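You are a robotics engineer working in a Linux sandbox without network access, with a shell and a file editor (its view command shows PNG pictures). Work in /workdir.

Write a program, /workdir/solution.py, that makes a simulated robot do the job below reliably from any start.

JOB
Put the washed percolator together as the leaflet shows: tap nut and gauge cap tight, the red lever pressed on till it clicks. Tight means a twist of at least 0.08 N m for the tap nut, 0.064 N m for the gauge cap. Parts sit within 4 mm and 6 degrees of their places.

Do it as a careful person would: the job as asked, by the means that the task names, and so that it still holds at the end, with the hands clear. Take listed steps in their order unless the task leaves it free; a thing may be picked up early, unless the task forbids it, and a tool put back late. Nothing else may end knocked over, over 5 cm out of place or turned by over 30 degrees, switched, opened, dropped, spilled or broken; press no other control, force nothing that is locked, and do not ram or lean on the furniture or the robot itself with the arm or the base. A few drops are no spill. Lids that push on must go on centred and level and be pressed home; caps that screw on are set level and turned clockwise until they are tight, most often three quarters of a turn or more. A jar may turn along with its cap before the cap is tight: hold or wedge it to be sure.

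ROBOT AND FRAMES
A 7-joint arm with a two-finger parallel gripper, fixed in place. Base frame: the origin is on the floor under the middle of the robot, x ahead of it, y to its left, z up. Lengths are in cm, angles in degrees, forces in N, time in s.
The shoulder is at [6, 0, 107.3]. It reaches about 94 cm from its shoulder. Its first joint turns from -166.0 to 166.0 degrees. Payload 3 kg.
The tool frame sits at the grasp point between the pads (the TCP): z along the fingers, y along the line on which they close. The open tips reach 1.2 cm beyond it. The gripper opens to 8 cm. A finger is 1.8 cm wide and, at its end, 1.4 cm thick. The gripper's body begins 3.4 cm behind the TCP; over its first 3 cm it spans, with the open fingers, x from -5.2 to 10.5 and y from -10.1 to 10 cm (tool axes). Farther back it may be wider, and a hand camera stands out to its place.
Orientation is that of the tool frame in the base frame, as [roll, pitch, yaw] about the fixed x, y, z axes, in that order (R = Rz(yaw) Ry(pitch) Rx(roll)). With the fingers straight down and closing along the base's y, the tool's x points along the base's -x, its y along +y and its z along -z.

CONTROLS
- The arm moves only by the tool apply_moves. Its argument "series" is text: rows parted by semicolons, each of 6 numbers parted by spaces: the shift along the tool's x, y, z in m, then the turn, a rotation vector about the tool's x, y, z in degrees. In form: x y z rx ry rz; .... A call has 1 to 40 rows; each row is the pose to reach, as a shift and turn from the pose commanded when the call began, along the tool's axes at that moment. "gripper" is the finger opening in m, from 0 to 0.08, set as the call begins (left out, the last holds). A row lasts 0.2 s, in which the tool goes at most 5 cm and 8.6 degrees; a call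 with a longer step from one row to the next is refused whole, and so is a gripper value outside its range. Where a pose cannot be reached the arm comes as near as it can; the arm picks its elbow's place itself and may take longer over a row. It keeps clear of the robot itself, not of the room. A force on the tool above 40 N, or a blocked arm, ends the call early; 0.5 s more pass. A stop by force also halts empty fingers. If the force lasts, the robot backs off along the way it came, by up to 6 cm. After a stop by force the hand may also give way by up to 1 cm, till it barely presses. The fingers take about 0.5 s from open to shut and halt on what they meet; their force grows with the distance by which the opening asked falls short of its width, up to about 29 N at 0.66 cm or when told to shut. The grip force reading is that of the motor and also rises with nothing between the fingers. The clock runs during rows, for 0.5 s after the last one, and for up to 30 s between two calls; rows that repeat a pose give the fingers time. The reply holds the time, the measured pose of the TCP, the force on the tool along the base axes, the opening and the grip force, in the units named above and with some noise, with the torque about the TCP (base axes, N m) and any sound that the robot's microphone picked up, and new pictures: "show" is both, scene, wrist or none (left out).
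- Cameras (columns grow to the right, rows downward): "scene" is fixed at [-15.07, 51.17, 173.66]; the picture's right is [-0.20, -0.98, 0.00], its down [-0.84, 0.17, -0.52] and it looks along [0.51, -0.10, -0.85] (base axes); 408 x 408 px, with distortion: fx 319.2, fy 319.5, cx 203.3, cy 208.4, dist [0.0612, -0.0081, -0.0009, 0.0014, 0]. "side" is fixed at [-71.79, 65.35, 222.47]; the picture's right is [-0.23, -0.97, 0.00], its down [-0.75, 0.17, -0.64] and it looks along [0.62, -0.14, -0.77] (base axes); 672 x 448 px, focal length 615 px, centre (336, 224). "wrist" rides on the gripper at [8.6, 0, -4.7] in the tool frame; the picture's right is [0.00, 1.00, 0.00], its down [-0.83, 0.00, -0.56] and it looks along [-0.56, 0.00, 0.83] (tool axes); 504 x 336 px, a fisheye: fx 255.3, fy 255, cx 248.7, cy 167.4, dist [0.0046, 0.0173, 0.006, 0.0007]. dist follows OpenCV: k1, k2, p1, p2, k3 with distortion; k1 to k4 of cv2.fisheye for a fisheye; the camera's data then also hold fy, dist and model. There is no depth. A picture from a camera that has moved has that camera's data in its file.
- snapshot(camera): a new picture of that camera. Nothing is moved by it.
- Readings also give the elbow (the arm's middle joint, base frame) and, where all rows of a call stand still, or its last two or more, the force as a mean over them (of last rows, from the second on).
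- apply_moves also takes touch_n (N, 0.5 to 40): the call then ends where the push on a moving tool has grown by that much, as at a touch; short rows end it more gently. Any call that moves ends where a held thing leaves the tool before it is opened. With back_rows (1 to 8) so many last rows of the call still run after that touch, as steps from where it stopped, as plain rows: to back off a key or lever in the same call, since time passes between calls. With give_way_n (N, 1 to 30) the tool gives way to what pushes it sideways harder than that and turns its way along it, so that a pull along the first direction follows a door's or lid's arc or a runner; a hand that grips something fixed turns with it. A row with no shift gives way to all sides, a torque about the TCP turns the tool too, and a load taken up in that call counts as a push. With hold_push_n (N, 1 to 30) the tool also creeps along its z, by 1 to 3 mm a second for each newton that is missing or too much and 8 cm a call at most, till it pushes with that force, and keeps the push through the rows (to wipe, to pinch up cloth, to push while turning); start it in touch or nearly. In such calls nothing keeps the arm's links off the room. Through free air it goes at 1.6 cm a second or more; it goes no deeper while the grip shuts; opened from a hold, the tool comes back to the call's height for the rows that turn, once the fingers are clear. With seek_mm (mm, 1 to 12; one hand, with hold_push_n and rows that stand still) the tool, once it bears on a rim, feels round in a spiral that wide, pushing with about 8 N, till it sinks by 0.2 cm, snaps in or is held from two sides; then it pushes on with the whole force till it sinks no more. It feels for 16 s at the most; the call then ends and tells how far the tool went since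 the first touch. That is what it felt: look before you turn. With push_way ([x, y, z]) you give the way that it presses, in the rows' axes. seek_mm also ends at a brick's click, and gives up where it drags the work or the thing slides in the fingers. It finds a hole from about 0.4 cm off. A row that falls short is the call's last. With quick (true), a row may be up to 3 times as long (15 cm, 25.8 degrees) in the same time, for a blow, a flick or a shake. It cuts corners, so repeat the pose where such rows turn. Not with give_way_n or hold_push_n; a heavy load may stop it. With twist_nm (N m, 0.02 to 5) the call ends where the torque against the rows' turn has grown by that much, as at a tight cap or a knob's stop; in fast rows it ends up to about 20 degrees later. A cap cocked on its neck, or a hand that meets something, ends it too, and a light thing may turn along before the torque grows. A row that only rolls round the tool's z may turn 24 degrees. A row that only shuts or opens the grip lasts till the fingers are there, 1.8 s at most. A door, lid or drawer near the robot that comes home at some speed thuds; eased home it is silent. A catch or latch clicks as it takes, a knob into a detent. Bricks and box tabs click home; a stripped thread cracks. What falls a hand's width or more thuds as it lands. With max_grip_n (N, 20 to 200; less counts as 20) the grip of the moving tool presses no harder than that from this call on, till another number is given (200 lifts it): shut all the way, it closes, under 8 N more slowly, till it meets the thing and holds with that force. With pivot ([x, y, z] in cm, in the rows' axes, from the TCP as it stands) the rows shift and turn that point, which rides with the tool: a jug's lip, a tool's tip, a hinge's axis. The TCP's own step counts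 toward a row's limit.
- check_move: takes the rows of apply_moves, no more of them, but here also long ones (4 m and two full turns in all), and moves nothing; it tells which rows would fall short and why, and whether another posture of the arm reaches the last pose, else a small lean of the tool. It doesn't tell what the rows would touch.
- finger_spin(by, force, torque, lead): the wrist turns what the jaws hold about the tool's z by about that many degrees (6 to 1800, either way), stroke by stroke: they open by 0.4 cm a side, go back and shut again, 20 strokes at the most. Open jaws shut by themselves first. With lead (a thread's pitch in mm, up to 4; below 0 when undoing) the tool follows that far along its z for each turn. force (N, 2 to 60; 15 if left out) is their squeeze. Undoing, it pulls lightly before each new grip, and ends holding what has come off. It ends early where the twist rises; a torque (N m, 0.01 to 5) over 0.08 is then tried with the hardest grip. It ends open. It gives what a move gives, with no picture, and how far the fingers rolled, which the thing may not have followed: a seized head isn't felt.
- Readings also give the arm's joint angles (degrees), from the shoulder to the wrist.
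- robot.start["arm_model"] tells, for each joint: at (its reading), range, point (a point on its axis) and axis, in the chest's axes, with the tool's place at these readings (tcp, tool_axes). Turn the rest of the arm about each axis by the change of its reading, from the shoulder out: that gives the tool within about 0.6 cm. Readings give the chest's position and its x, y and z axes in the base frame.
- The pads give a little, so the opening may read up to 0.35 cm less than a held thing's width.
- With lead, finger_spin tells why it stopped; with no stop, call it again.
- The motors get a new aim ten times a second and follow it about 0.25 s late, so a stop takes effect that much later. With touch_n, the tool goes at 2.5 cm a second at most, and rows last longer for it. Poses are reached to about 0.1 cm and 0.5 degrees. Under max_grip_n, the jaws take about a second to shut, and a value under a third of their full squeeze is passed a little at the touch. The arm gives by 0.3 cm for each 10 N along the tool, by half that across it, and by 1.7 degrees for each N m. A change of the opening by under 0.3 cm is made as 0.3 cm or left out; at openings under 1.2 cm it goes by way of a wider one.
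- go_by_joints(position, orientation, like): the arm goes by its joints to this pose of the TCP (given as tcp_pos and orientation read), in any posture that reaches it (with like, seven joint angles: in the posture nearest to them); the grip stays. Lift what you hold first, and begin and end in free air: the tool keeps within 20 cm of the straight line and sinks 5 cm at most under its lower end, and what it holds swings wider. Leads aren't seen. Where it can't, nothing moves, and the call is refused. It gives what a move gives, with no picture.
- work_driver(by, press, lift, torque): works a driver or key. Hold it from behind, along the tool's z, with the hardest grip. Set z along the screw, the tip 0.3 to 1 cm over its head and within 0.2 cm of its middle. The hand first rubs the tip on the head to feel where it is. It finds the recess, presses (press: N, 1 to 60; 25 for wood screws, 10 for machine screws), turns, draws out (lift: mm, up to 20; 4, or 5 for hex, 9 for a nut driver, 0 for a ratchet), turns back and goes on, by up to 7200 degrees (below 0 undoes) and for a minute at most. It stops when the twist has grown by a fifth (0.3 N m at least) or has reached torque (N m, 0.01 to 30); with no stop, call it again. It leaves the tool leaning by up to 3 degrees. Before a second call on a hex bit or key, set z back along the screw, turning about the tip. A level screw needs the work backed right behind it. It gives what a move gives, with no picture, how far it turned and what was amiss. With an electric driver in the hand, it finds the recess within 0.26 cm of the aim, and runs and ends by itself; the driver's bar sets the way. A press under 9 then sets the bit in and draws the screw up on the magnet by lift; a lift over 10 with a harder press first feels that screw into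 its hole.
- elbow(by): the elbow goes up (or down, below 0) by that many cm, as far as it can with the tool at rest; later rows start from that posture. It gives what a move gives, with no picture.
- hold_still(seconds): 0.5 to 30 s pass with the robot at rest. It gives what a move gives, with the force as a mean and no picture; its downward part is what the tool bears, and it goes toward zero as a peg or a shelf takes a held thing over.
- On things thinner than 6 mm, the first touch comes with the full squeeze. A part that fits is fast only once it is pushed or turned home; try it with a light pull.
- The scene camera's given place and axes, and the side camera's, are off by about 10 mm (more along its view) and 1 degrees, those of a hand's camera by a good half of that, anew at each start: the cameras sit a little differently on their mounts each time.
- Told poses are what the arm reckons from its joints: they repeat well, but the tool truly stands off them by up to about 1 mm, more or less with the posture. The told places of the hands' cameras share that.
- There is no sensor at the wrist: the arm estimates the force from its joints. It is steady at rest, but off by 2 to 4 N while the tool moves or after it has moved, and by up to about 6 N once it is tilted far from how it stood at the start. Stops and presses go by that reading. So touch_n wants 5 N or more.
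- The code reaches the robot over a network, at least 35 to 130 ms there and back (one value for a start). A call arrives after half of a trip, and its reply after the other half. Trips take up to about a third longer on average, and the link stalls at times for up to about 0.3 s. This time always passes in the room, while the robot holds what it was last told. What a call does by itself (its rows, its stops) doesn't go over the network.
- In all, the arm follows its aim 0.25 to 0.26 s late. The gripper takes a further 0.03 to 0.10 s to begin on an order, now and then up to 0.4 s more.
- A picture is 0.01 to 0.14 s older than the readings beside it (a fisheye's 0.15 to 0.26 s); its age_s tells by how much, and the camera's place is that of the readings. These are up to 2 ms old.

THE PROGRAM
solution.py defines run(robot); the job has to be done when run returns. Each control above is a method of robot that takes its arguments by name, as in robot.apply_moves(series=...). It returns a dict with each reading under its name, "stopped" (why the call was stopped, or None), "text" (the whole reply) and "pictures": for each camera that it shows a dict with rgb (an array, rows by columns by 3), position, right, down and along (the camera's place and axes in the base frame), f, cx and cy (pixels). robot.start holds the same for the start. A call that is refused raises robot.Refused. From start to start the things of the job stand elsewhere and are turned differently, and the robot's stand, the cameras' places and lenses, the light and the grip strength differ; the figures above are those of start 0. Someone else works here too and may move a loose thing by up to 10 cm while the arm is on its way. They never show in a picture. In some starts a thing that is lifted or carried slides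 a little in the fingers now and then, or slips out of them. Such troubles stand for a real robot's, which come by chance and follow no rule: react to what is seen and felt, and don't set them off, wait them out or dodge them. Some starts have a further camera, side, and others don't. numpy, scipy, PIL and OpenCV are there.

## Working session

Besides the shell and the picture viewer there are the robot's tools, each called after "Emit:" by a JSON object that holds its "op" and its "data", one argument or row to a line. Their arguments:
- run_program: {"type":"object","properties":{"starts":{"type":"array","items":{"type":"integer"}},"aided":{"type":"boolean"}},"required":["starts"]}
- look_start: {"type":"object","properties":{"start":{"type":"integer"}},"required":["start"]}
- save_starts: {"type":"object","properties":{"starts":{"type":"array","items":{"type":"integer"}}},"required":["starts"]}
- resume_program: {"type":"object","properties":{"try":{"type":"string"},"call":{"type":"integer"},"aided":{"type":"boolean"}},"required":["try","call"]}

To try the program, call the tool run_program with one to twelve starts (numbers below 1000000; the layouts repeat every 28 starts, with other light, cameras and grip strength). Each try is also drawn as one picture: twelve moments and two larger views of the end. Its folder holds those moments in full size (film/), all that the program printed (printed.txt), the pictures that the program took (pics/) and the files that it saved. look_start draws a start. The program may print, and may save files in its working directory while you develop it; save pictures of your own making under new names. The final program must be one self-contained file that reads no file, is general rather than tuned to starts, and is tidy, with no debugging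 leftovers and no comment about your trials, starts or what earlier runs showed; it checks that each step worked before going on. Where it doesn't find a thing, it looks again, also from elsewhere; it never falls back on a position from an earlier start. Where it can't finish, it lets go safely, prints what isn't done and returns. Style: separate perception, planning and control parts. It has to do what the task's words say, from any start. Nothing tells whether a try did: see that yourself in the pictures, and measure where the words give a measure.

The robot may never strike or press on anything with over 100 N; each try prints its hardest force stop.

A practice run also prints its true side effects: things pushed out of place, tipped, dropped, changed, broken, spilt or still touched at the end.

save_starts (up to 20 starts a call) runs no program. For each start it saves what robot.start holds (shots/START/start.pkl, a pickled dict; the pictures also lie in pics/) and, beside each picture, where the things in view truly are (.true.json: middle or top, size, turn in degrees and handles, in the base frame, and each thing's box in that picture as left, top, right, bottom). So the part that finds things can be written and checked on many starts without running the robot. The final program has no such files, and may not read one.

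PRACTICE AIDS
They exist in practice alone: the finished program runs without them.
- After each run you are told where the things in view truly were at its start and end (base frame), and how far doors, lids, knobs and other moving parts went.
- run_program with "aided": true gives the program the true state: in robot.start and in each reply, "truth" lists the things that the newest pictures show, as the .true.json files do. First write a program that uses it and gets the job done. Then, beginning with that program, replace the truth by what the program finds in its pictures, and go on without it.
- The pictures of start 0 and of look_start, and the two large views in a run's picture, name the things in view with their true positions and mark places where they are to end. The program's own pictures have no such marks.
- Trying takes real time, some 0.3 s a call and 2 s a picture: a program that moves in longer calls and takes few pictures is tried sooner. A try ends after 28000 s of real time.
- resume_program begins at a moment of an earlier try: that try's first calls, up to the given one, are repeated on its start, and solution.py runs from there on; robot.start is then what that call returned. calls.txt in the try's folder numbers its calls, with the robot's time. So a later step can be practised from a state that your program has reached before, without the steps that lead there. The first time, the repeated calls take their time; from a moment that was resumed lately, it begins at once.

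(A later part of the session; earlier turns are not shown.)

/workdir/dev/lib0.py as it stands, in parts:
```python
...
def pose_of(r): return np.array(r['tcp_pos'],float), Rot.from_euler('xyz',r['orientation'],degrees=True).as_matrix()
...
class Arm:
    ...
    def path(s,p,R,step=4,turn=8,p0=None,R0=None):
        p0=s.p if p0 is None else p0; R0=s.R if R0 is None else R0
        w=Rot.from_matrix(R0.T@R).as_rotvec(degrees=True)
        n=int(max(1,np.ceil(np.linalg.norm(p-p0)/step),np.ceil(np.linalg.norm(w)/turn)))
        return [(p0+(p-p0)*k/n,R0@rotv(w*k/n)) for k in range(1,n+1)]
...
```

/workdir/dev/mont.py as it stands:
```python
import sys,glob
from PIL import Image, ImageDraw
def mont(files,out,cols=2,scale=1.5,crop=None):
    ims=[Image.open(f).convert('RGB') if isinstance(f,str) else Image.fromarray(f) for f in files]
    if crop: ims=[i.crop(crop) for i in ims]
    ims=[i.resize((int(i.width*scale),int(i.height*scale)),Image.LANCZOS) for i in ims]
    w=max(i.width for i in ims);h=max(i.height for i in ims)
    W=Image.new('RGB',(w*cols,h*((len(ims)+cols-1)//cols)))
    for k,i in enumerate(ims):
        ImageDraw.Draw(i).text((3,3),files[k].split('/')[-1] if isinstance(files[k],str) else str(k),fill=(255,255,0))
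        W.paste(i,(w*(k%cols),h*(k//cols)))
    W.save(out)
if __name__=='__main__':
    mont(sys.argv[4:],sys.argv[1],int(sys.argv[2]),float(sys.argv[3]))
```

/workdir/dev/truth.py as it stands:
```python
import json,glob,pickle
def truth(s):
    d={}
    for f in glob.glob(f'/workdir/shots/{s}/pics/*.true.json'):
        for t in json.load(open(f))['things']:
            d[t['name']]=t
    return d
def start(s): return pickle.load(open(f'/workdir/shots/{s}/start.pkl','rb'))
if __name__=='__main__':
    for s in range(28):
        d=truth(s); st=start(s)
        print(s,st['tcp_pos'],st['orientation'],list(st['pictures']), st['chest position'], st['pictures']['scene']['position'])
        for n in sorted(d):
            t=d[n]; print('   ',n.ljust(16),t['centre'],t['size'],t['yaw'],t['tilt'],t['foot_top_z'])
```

View /workdir/view/a.png

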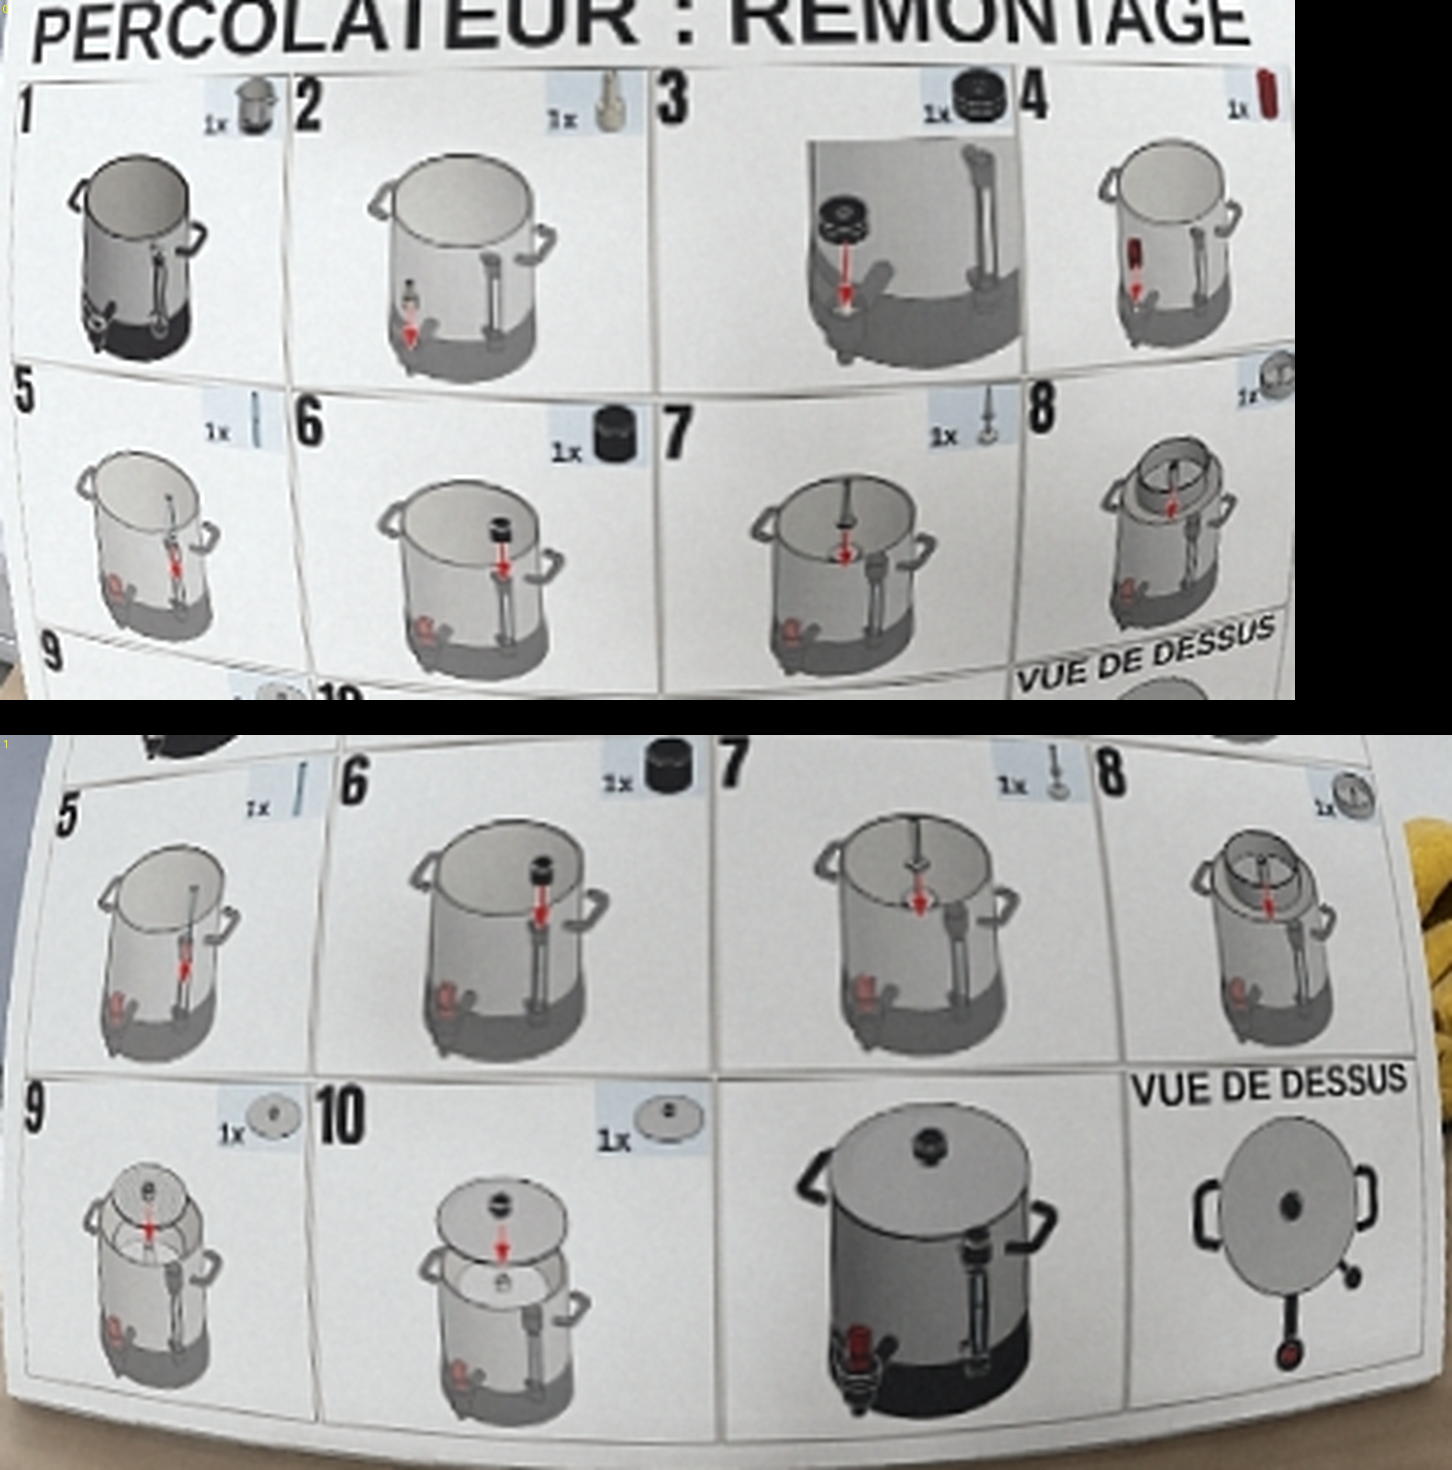

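Emit:
{"op": "run_program", "data": {
  "starts": [0],
  "aided": true
}}

```text
start 0: the program ran to its end; ended at 71 s after 76 calls; force stops 0; side effects: none; picture: runs/005_start0/film.png
truly, at the start (base frame, cm): percolator middle [48.0, 37.4, 86.3], turned -45.0 degrees; tap plunger middle [5.5, 53.4, 77.2], turned -120.0 degrees; sight tube middle [55.0, 12.6, 83.1], turned -44.0 degrees; pump stem middle [88.4, 32.8, 81.6], turned 115.0 degrees; filter basket middle [69.5, 23.3, 77.3], turned -44.0 degrees; spreader plate middle [66.6, 4.9, 75.8], turned -44.0 degrees; percolator lid middle [26.9, 60.1, 77.4], turned -40.0 degrees; tap nut middle [12.2, 52.9, 75.7], turned -81.0 degrees; tap lever middle [20.3, 47.2, 75.8], turned 4.0 degrees; gauge cap middle [23.3, 44.1, 76.3], turned -27.0 degrees
truly, at the end (base frame, cm): percolator middle [48.0, 37.4, 86.3], turned -45.0 degrees; tap plunger middle [5.5, 53.4, 77.2], turned -120.0 degrees; sight tube middle [55.0, 12.6, 83.1], turned -44.0 degrees; pump stem middle [88.4, 32.8, 81.6], turned 115.0 degrees; filter basket middle [69.5, 23.3, 77.3], turned -44.0 degrees; spreader plate middle [66.6, 4.9, 75.8], turned -44.0 degrees; percolator lid middle [26.9, 60.1, 77.4], turned -40.0 degrees; tap nut middle [12.2, 52.9, 75.7], turned -81.0 degrees; tap lever middle [20.3, 47.2, 75.8], turned 4.0 degrees; gauge cap middle [23.3, 44.1, 76.3], turned -27.0 degrees; teal parts tray middle [68.0, 13.9, 75.9], turned -44.0 degrees
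8, 0.0, -109.9] [10.8, 36.5, 58.1, 132.9, -53.7, 39.1, 39.6]
snap 9 tap lever [19.26, 44.18, 82.77] [-179.7, 25.7, -110.1] [13.6, 25.5, 47.8, 142.1, -114.7, 13.4, 97.0]
snap 10 tap nut [12.5, 53.58, 82.47] [-180.0, -0.2, -110.2] [25.4, 41.4, 56.1, 125.1, -53.5, 43.0, 48.6]
snap 11 tap nut [11.16, 49.96, 82.71] [180.0, 25.8, -110.3] [32.6, 27.1, 43.3, 137.1, -104.4, 18.2, 99.5]
snap 12 tap plunger [5.85, 54.13, 83.99] [179.9, -0.2, -110.2] [51.6, 26.7, 37.0, 127.6, -28.7, 34.0, 40.1]
snap 13 tap plunger [4.46, 50.42, 84.16] [-179.8, 25.8, -109.9] [76.7, 17.4, 7.8, 137.7, -91.6, 8.4, 103.4]
snap 14 lid [24.85, 54.3, 89.89] [-179.8, 10.7, -110.0] [66.8, 15.5, 3.9, 129.9, -3.3, 24.0, 3.4]
snap 15 sight tube [51.27, 12.55, 99.69] [-179.9, 0.1, 179.8] [35.6, -8.2, -19.9, 139.3, -3.9, 48.4, 18.7]
snap 16 spreader plate [65.04, 4.81, 86.14] [-179.8, 0.1, 179.7] [27.9, 27.0, -23.5, 117.9, 16.7, 38.2, -6.2]
snap 17 filter basket [68.05, 23.24, 87.61] [-179.8, 0.1, 179.7] [36.6, 34.7, -18.0, 100.9, 13.7, 46.5, 12.4]
   stop/short: time: 68.9 | tcp_pos: [74.81, 29.59, 114.98] | orientation: [-179.8, 0.2, 180.0] | contact_force: [0.7, 0.9, 0.4] | ft_torque: [-0.02, 0.13, 0.06] | grip_width: 7.99 | gripper_force: 0.1 | joint angles: [28.1, 51.7, -15.5, 28.3, 12.1, 100.6, 20.7] | elbow: [33.29, 12.1, 120.61] | out of reach, approached as far as the arm can: row 3 (row 3: the arm is stretched; short by 1.3 cm and 0.0 degrees) | joints allow a turn about the tool's z of: [100.0, -230.0] | chest position: [-0.0, -0.02, 107.31] | chest axes: [[1.0, 0.0, 0.0001], [0.0, 1.0, 0.0], [-0.0001, 0.0, 1.0]]  wanted [ 78.4  32.8 115. ]
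pump stem would fall short: row 1 (row 1: the arm is stretched; short by 18.6 cm and 0.0 degrees; no clear posture reaches the last pose from here)
   stop/short: time: 69.7 | tcp_pos: [75.28, 29.73, 113.95] | orientation: [-179.9, 0.2, 180.0] | contact_force: [1.9, 0.8, 0.2] | ft_torque: [-0.04, 0.04, 0.12] | grip_width: 7.99 | gripper_force: 0.0 | joint angles: [27.7, 53.3, -15.0, 27.1, 12.0, 100.2, 20.8] | elbow: [33.58, 12.09, 119.81] | out of reach, approached as far as the arm can: row 1 (row 1: the arm is stretched; short by 2.2 cm and 0.0 degrees) | joints allow a turn about the tool's z of: [100.0, -230.0] | chest position: [-0.0, -0.02, 107.31] | chest axes: [[1.0, 0.0, 0.0], [0.0, 1.0, 0.0], [0.0, 0.0, 1.0]]  wanted [84.69 32.8  97.12]
snap 18 pump stem [75.28, 29.73, 113.95] [-179.9, 0.2, 180.0] [27.7, 53.3, -15.0, 27.1, 12.0, 100.2, 20.8]
```

```bash
cd /workdir; head -c 2500 runs/005_start0/printed.txt; F=($(ls runs/005_start0/pics/*wrist.png | tail -19)); python3 dev/mont.py view/a.png 2 1.6 ${F[@]:0:6}; python3 dev/mont.py view/b.png 2 1.6 ${F[@]:6:8};  python3 dev/mont.py view/c.png 2 1.6 ${F[@]:14:5}
```

```text
snap 0 pot [43.22, 32.63, 116.96] [-180.0, -4.4, -134.8] [31.7, -9.4, 9.0, 113.6, 1.1, 80.0, -4.9]
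snap 1 pot [51.58, 40.94, 110.88] [179.9, -28.9, -134.9] [35.9, 34.4, 10.4, 61.6, -5.8, 113.4, -0.1]
snap 2 pot [42.33, 31.69, 112.85] [-179.7, -14.3, -135.4] [30.5, -4.6, 10.6, 113.0, -0.3, 85.7, -3.6]
snap 3 pot [31.09, 20.51, 104.44] [180.0, 11.0, -135.1] [34.1, -47.4, 5.0, 166.7, 6.6, 49.9, -10.8]
snap 4 pot [35.08, 24.52, 98.86] [180.0, 10.9, -135.1] [33.9, -27.6, 6.9, 162.9, 7.3, 33.9, -10.2]
pot would fall short: row 1 (row 1: joint 4 at its end (1 is at the shoulder); short by 2.7 cm and 9.0 degrees; another posture of the arm reaches the last pose)
   stop/short: time: 11.4 | tcp_pos: [32.86, 22.22, 97.74] | orientation: [179.8, 22.1, -135.0] | contact_force: [1.4, 0.2, -0.2] | ft_torque: [0.03, 0.1, 0.22] | grip_width: 7.99 | gripper_force: 0.0 | joint angles: [20.3, -38.7, 29.1, 173.5, 44.2, 24.8, -35.8] | elbow: [-8.61, -1.09, 136.5] | out of reach, approached as far as the arm can: row 2 (row 2: joint 4 at its end (1 is at the shoulder); short by 0.6 cm and 2.0 degrees) | joints allow a turn about the tool's z of: [130.0, -170.0] | chest position: [-0.01, 0.0, 107.31] | chest axes: [[1.0, 0.0, 0.0001], [0.0, 1.0, -0.0002], [-0.0001, 0.0002, 1.0]]  wanted [31.06 20.46 96.82]
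snap 5 pot [32.86, 22.22, 97.74] [179.8, 22.1, -135.0] [20.3, -38.7, 29.1, 173.5, 44.2, 24.8, -35.8]
snap 6 gauge cap [23.65, 44.85, 83.11] [180.0, -0.2, -109.9] [18.4, 23.3, 45.8, 138.7, -35.4, 29.5, 23.5]
snap 7 gauge cap [22.28, 41.06, 83.22] [-179.7, 25.7, -110.0] [31.3, 17.8, 25.9, 140.1, -132.0, 1.8, 116.3]
snap 8 tap lever [20.61, 47.89, 82.58] [-179.8, 0.0, -109.9] [10.8, 36.5, 58.1, 132.9, -53.7, 39.1, 39.6]
snap 9 tap lever [19.26, 44.18, 82.77] [-179.7, 25.7, -110.1] [13.6, 25.5, 47.8, 142.1, -114.7, 13.4, 97.0]
snap 10 tap nut [12.5, 53.58, 82.47] [-180.0, -0.2, -110.2] [25.4, 41.4, 56.1, 125.1, -53.5, 43.0, 48.6]
snap 11 tap nut [11.16, 49.96, 82.71] [180.0, 25.8, -110.3] [32.6, 27.1, 43.3, 137.1, -104.4, 18.2, 99.5]
snap 12 tap plunger [5.85, 54.13, 83.99] [179.9, -0.2, -110.2] [51.6, 26.7, 37.0, 127.6, -28.7, 34.0, 40.1]
snap 13 tap plunger [4.46, 50.42, 84.16] [-179.8, 25.8, -109.9] [76.7, 17.4, 7.8, 137.7, -91.6, 8.4, 103.4]
snap 14 lid [24.85, 54.3, 89.89] [-179.8, 10.7, -110.0] [66.8, 15.5, 3.9, 129.9, -3.3, 24.0, 3.4]
snap 15 sight tube [51.27, 12.55, 99.69] [-179.9, 0.1, 179.8] [35.6, -8.2, -19.9, 139.3, -3.9, 48.4, 18.7]
snap 16 spreader plate [65.04, 4.8
```

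View /workdir/view/a.png

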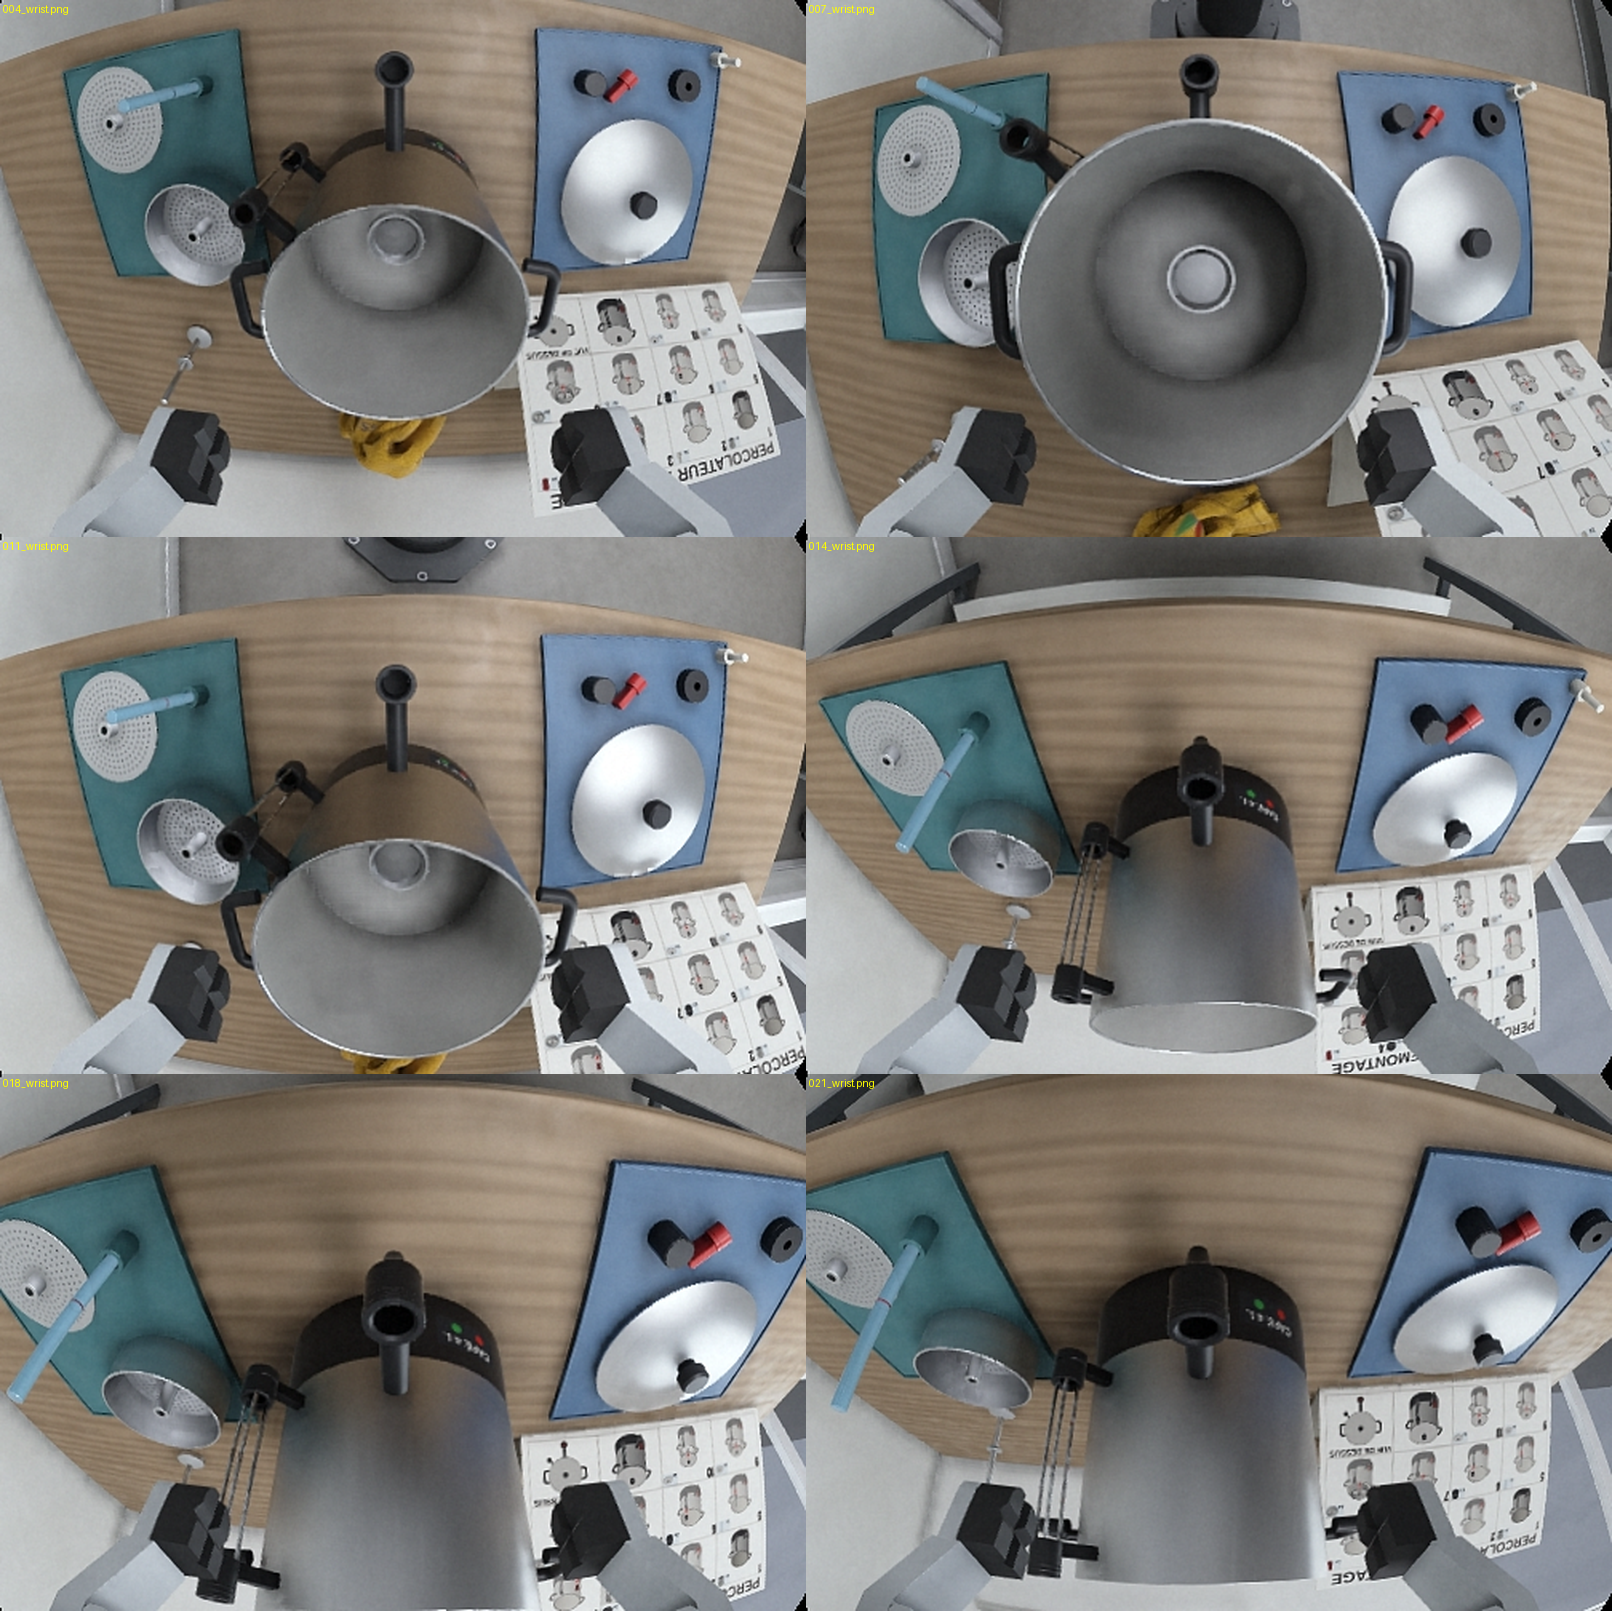

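View /workdir/view/b.png

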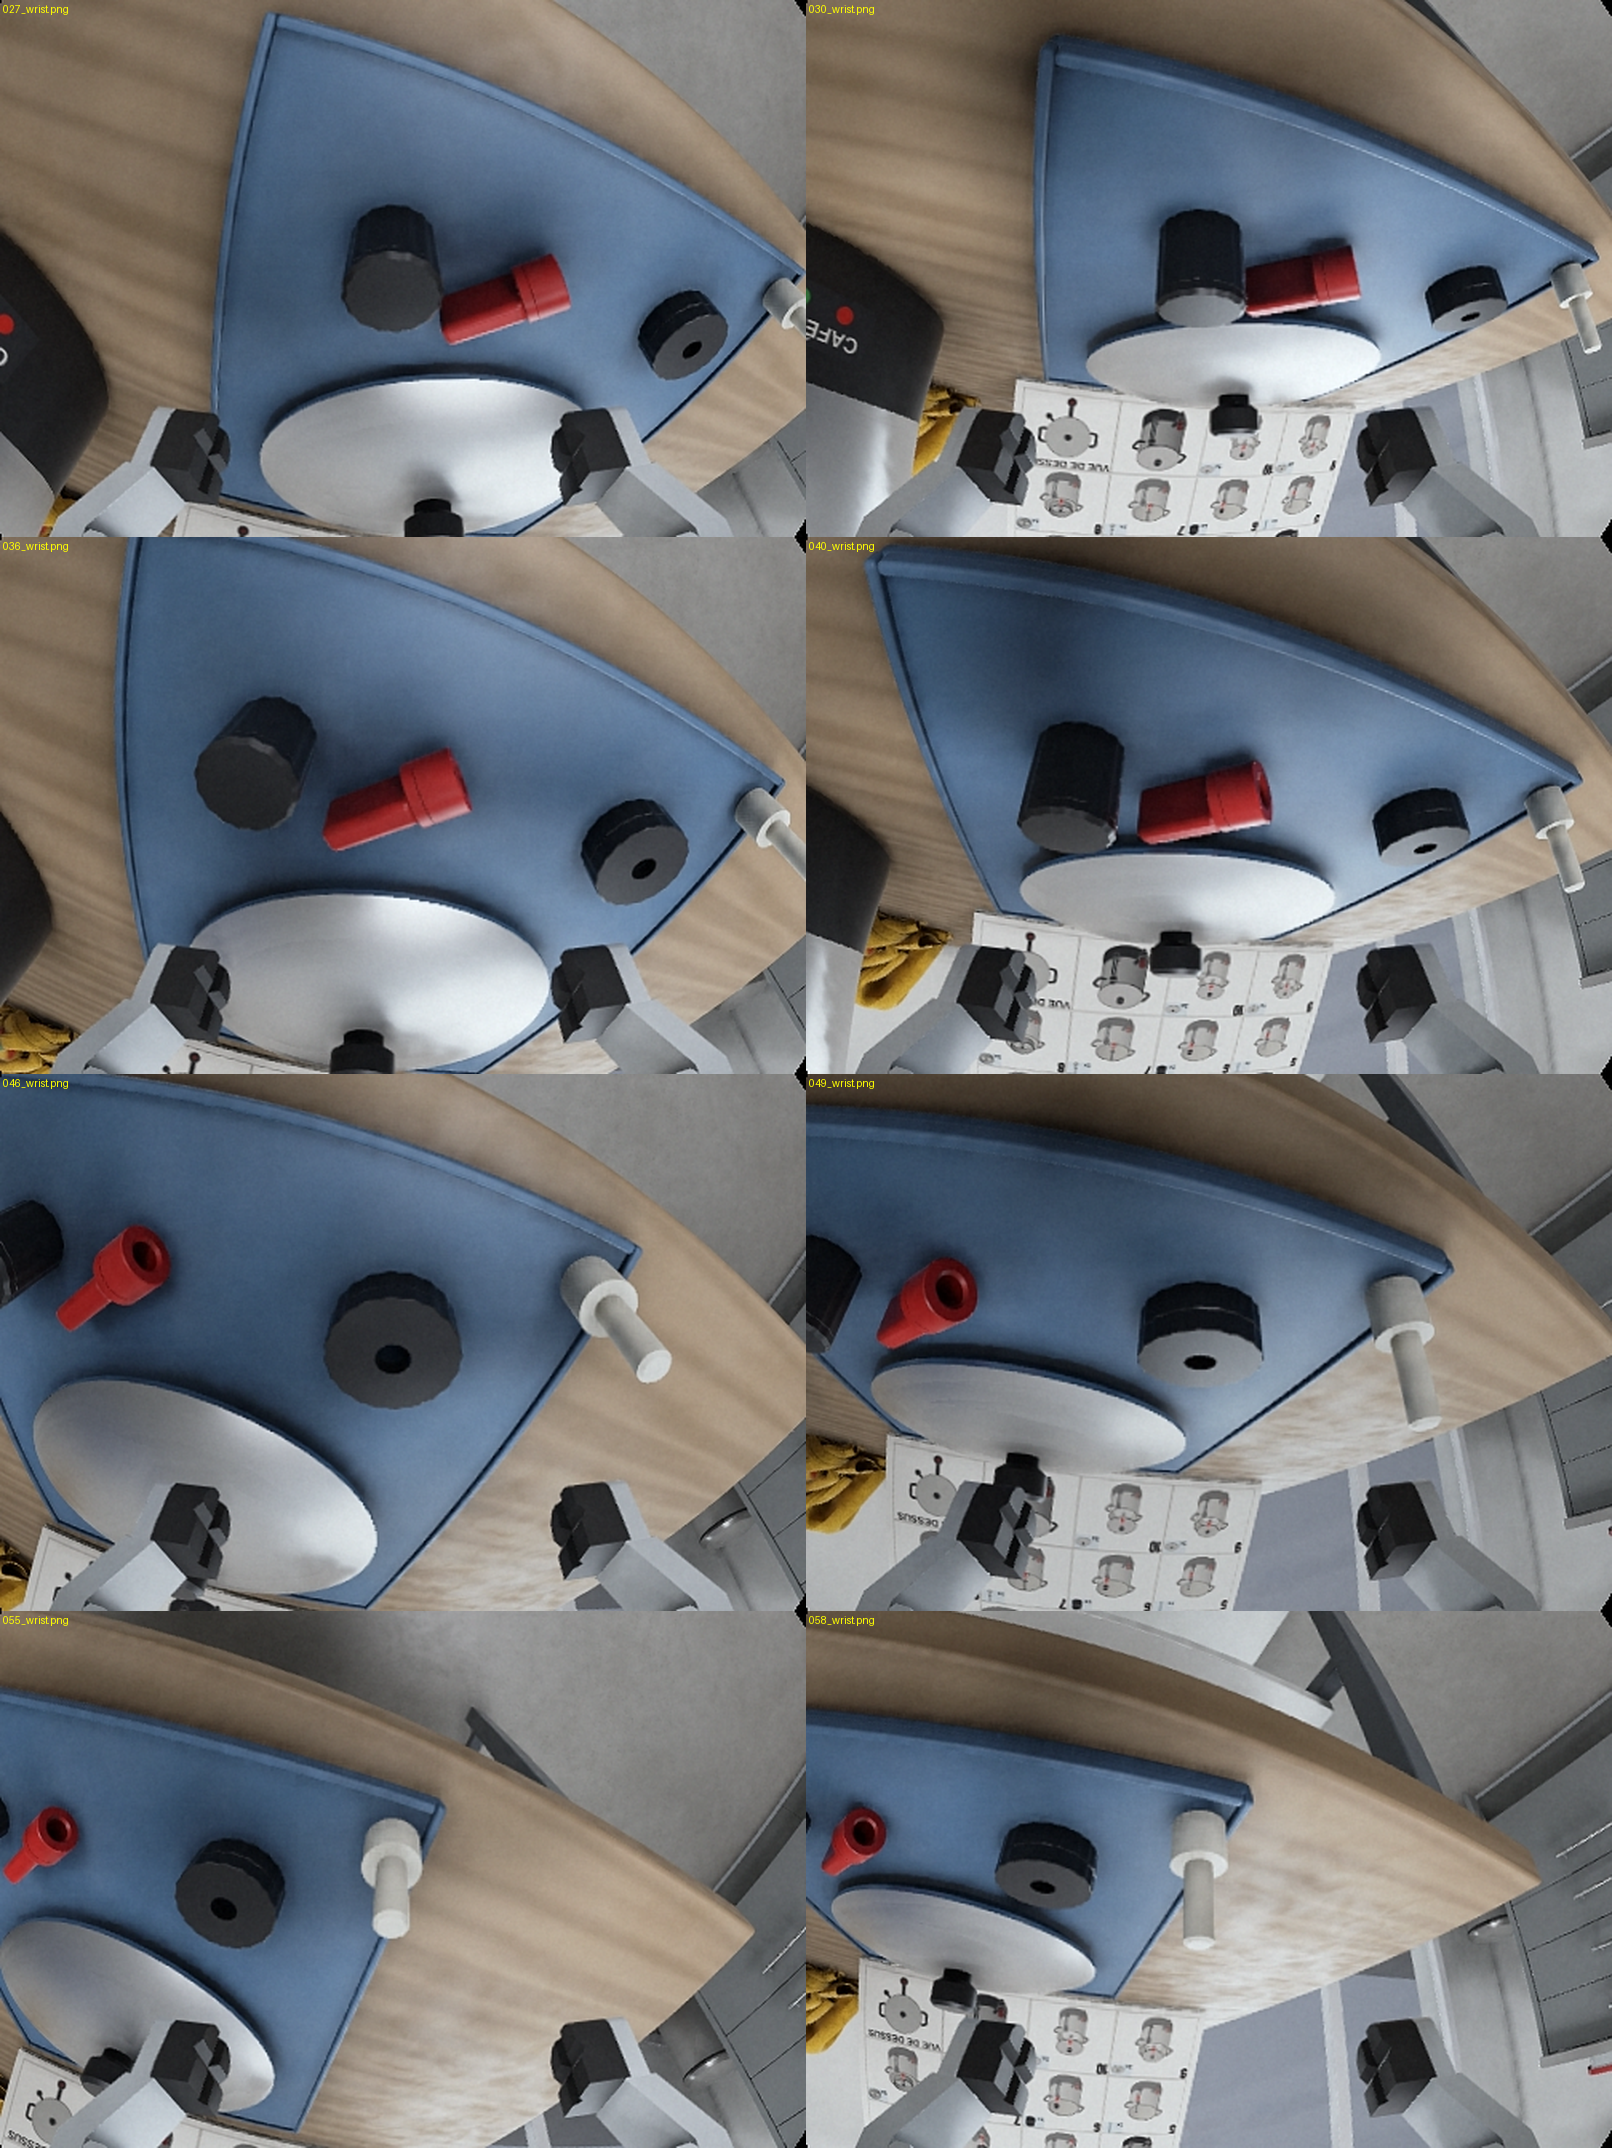

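View /workdir/view/c.png

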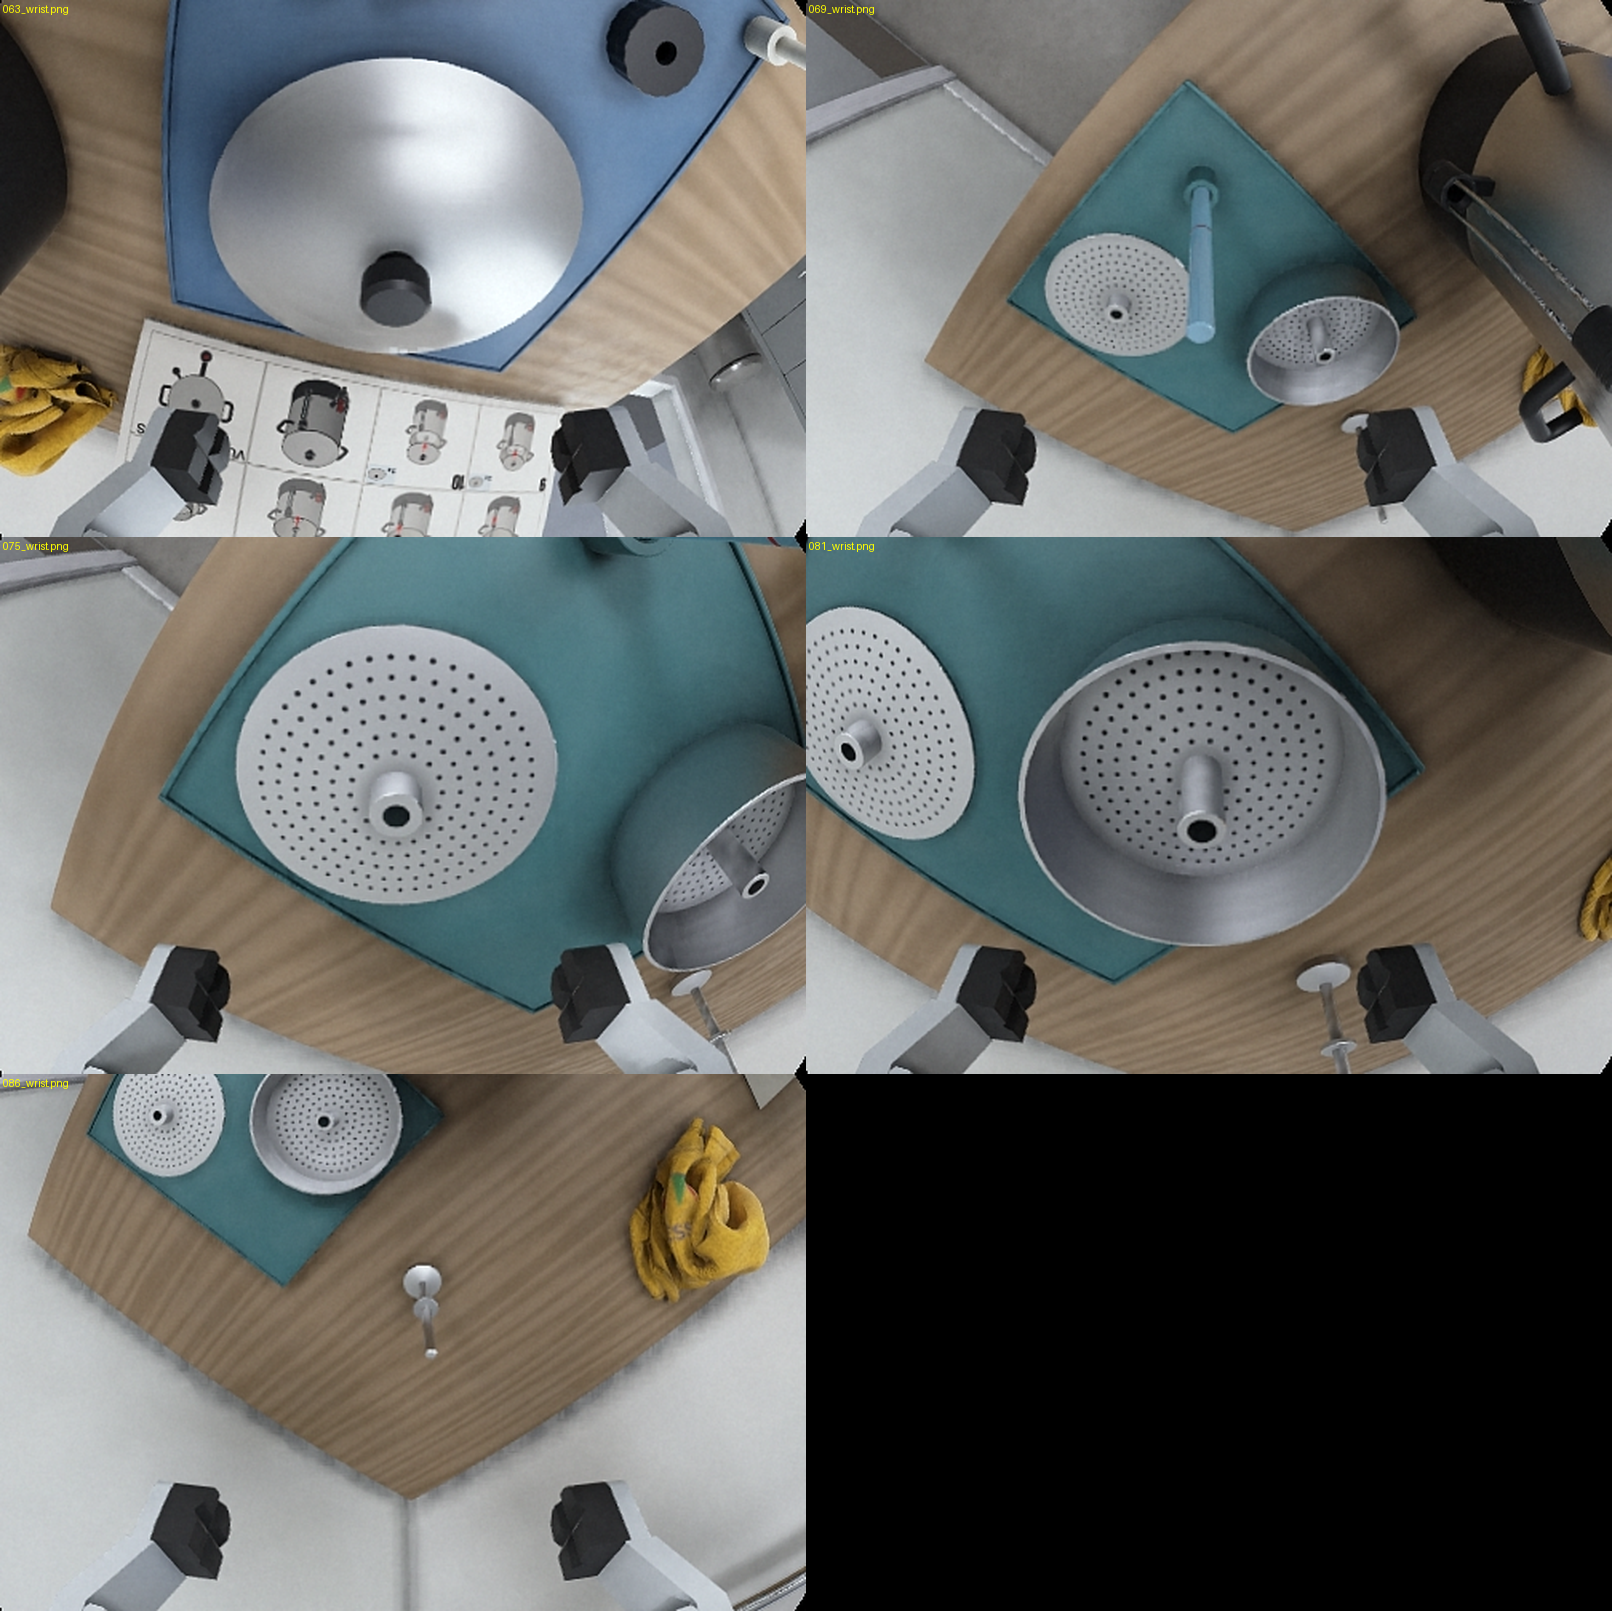

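```bash
cd /workdir; cat > dev/mount.py <<'E'
import sys; sys.path.insert(0,'dev')
from truth import *
from lib0 import *
from mont import mont
np.set_printoptions(precision=4)
ims=[]
for s in range(28):
    st=start(s); p,R=pose_of(st); c=st['pictures']['wrist']
    if s<9: print(s,R.T@(c['position']-p),R.T@c['along'],R.T@c['right'],c['f'],c['fy'],c['cx'],c['cy'],c['dist'],c['rgb'].shape)
    ims.append(c['rgb'])
print(set((start(s)['pictures']['scene']['rgb'].shape,start(s)['pictures']['wrist']['rgb'].shape,tuple(start(s)['pictures'])) for s in range(28)))
print(set(truth(s)['percolator']['centre'][2] for s in range(28)))
mont(ims[:16],'view/a.png',4,0.8)
L=pickle.load(open('runs/005_start0/log.pkl','rb'))
print(L[0][1].keys())
for tag,r,tp,o in L[:8]:
    p,R=pose_of(dict(tcp_pos=tp,orientation=o)); c=r['pictures']['wrist']
    print(R.T@(c['position']-p),R.T@c['along'],R.T@c['right'])
E
python3 dev/mount.py
```

```text
0 [ 8.55    0.0249 -4.8   ] [-0.5612  0.0004  0.8277] [-0.002   1.     -0.0017] 255.3 255.0 248.7 167.4 [0.0046 0.0173 0.006  0.0007] (336, 504, 3)
1 [ 8.5617  0.0016 -4.785 ] [-0.5626 -0.0005  0.8268] [-0.0009  1.     -0.    ] 255.3 255.0 248.7 167.4 [0.0046 0.0173 0.006  0.0007] (336, 504, 3)
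2 [ 8.5617 -0.0134 -4.7749] [-0.5617  0.001   0.8274] [ 0.0016  1.     -0.0002] 255.3 255.0 248.7 167.4 [0.0046 0.0173 0.006  0.0007] (336, 504, 3)
3 [ 8.57  0.   -4.78] [-0.5634  0.0011  0.8263] [ 0.0002  1.     -0.0012] 255.3 255.0 248.7 167.4 [0.0046 0.0173 0.006  0.0007] (336, 504, 3)
4 [ 8.56   -0.0051 -4.77  ] [-0.5629  0.0004  0.8265] [-0.0004  1.     -0.0008] 255.3 255.0 248.7 167.4 [0.0046 0.0173 0.006  0.0007] (336, 504, 3)
5 [ 8.55    0.0117 -4.78  ] [-0.5615  0.0021  0.8275] [ 0.0026  1.     -0.0009] 255.3 255.0 248.7 167.4 [0.0046 0.0173 0.006  0.0007] (336, 504, 3)
6 [ 8.58 -0.   -4.76] [-0.5626  0.0031  0.8267] [ 0.0019  1.     -0.0026] 255.3 255.0 248.7 167.4 [0.0046 0.0173 0.006  0.0007] (336, 504, 3)
7 [ 8.58 -0.   -4.78] [-0.5638  0.0013  0.826 ] [ 0.0009  1.     -0.001 ] 255.3 255.0 248.7 167.4 [0.0046 0.0173 0.006  0.0007] (336, 504, 3)
8 [ 8.59 -0.02 -4.76] [-0.5629  0.0002  0.8265] [ 0.0001  1.     -0.0001] 255.3 255.0 248.7 167.4 [0.0046 0.0173 0.006  0.0007] (336, 504, 3)
{((408, 408, 3), (336, 504, 3), ('scene', 'wrist', 'side'))}
{86.3}
dict_keys(['stopped', 'text', 'taken', 'truth', 'pictures'])
[ 8.5597 -0.0068 -4.7874] [-0.5634  0.0005  0.8261] [-0.0019  1.0001 -0.0018]
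[ 8.5964  0.0175 -4.8037] [-0.563   0.0009  0.8265] [ 0.0002  1.     -0.001 ]
[ 8.5556 -0.018  -4.7644] [-0.5625  0.0019  0.8268] [ 0.      1.     -0.0023]
[ 8.5318 -0.0091 -4.7655] [-0.5624  0.0003  0.8269] [-0.002   1.     -0.0018]
[ 8.5451 -0.0304 -4.7617] [-0.562   0.0005  0.8271] [-0.0019  1.     -0.0018]
[ 8.5428 -0.0257 -4.7857] [-0.5613 -0.0002  0.8276] [-0.0014  1.     -0.0007]
[ 8.5799  0.0056 -4.7701] [-0.5631 -0.0004  0.8263] [-0.0013  1.     -0.0004]
[ 8.5404 -0.0449 -4.7648] [-0.5626 -0.0013  0.8268] [-0.0021  1.     -0.    ]
```

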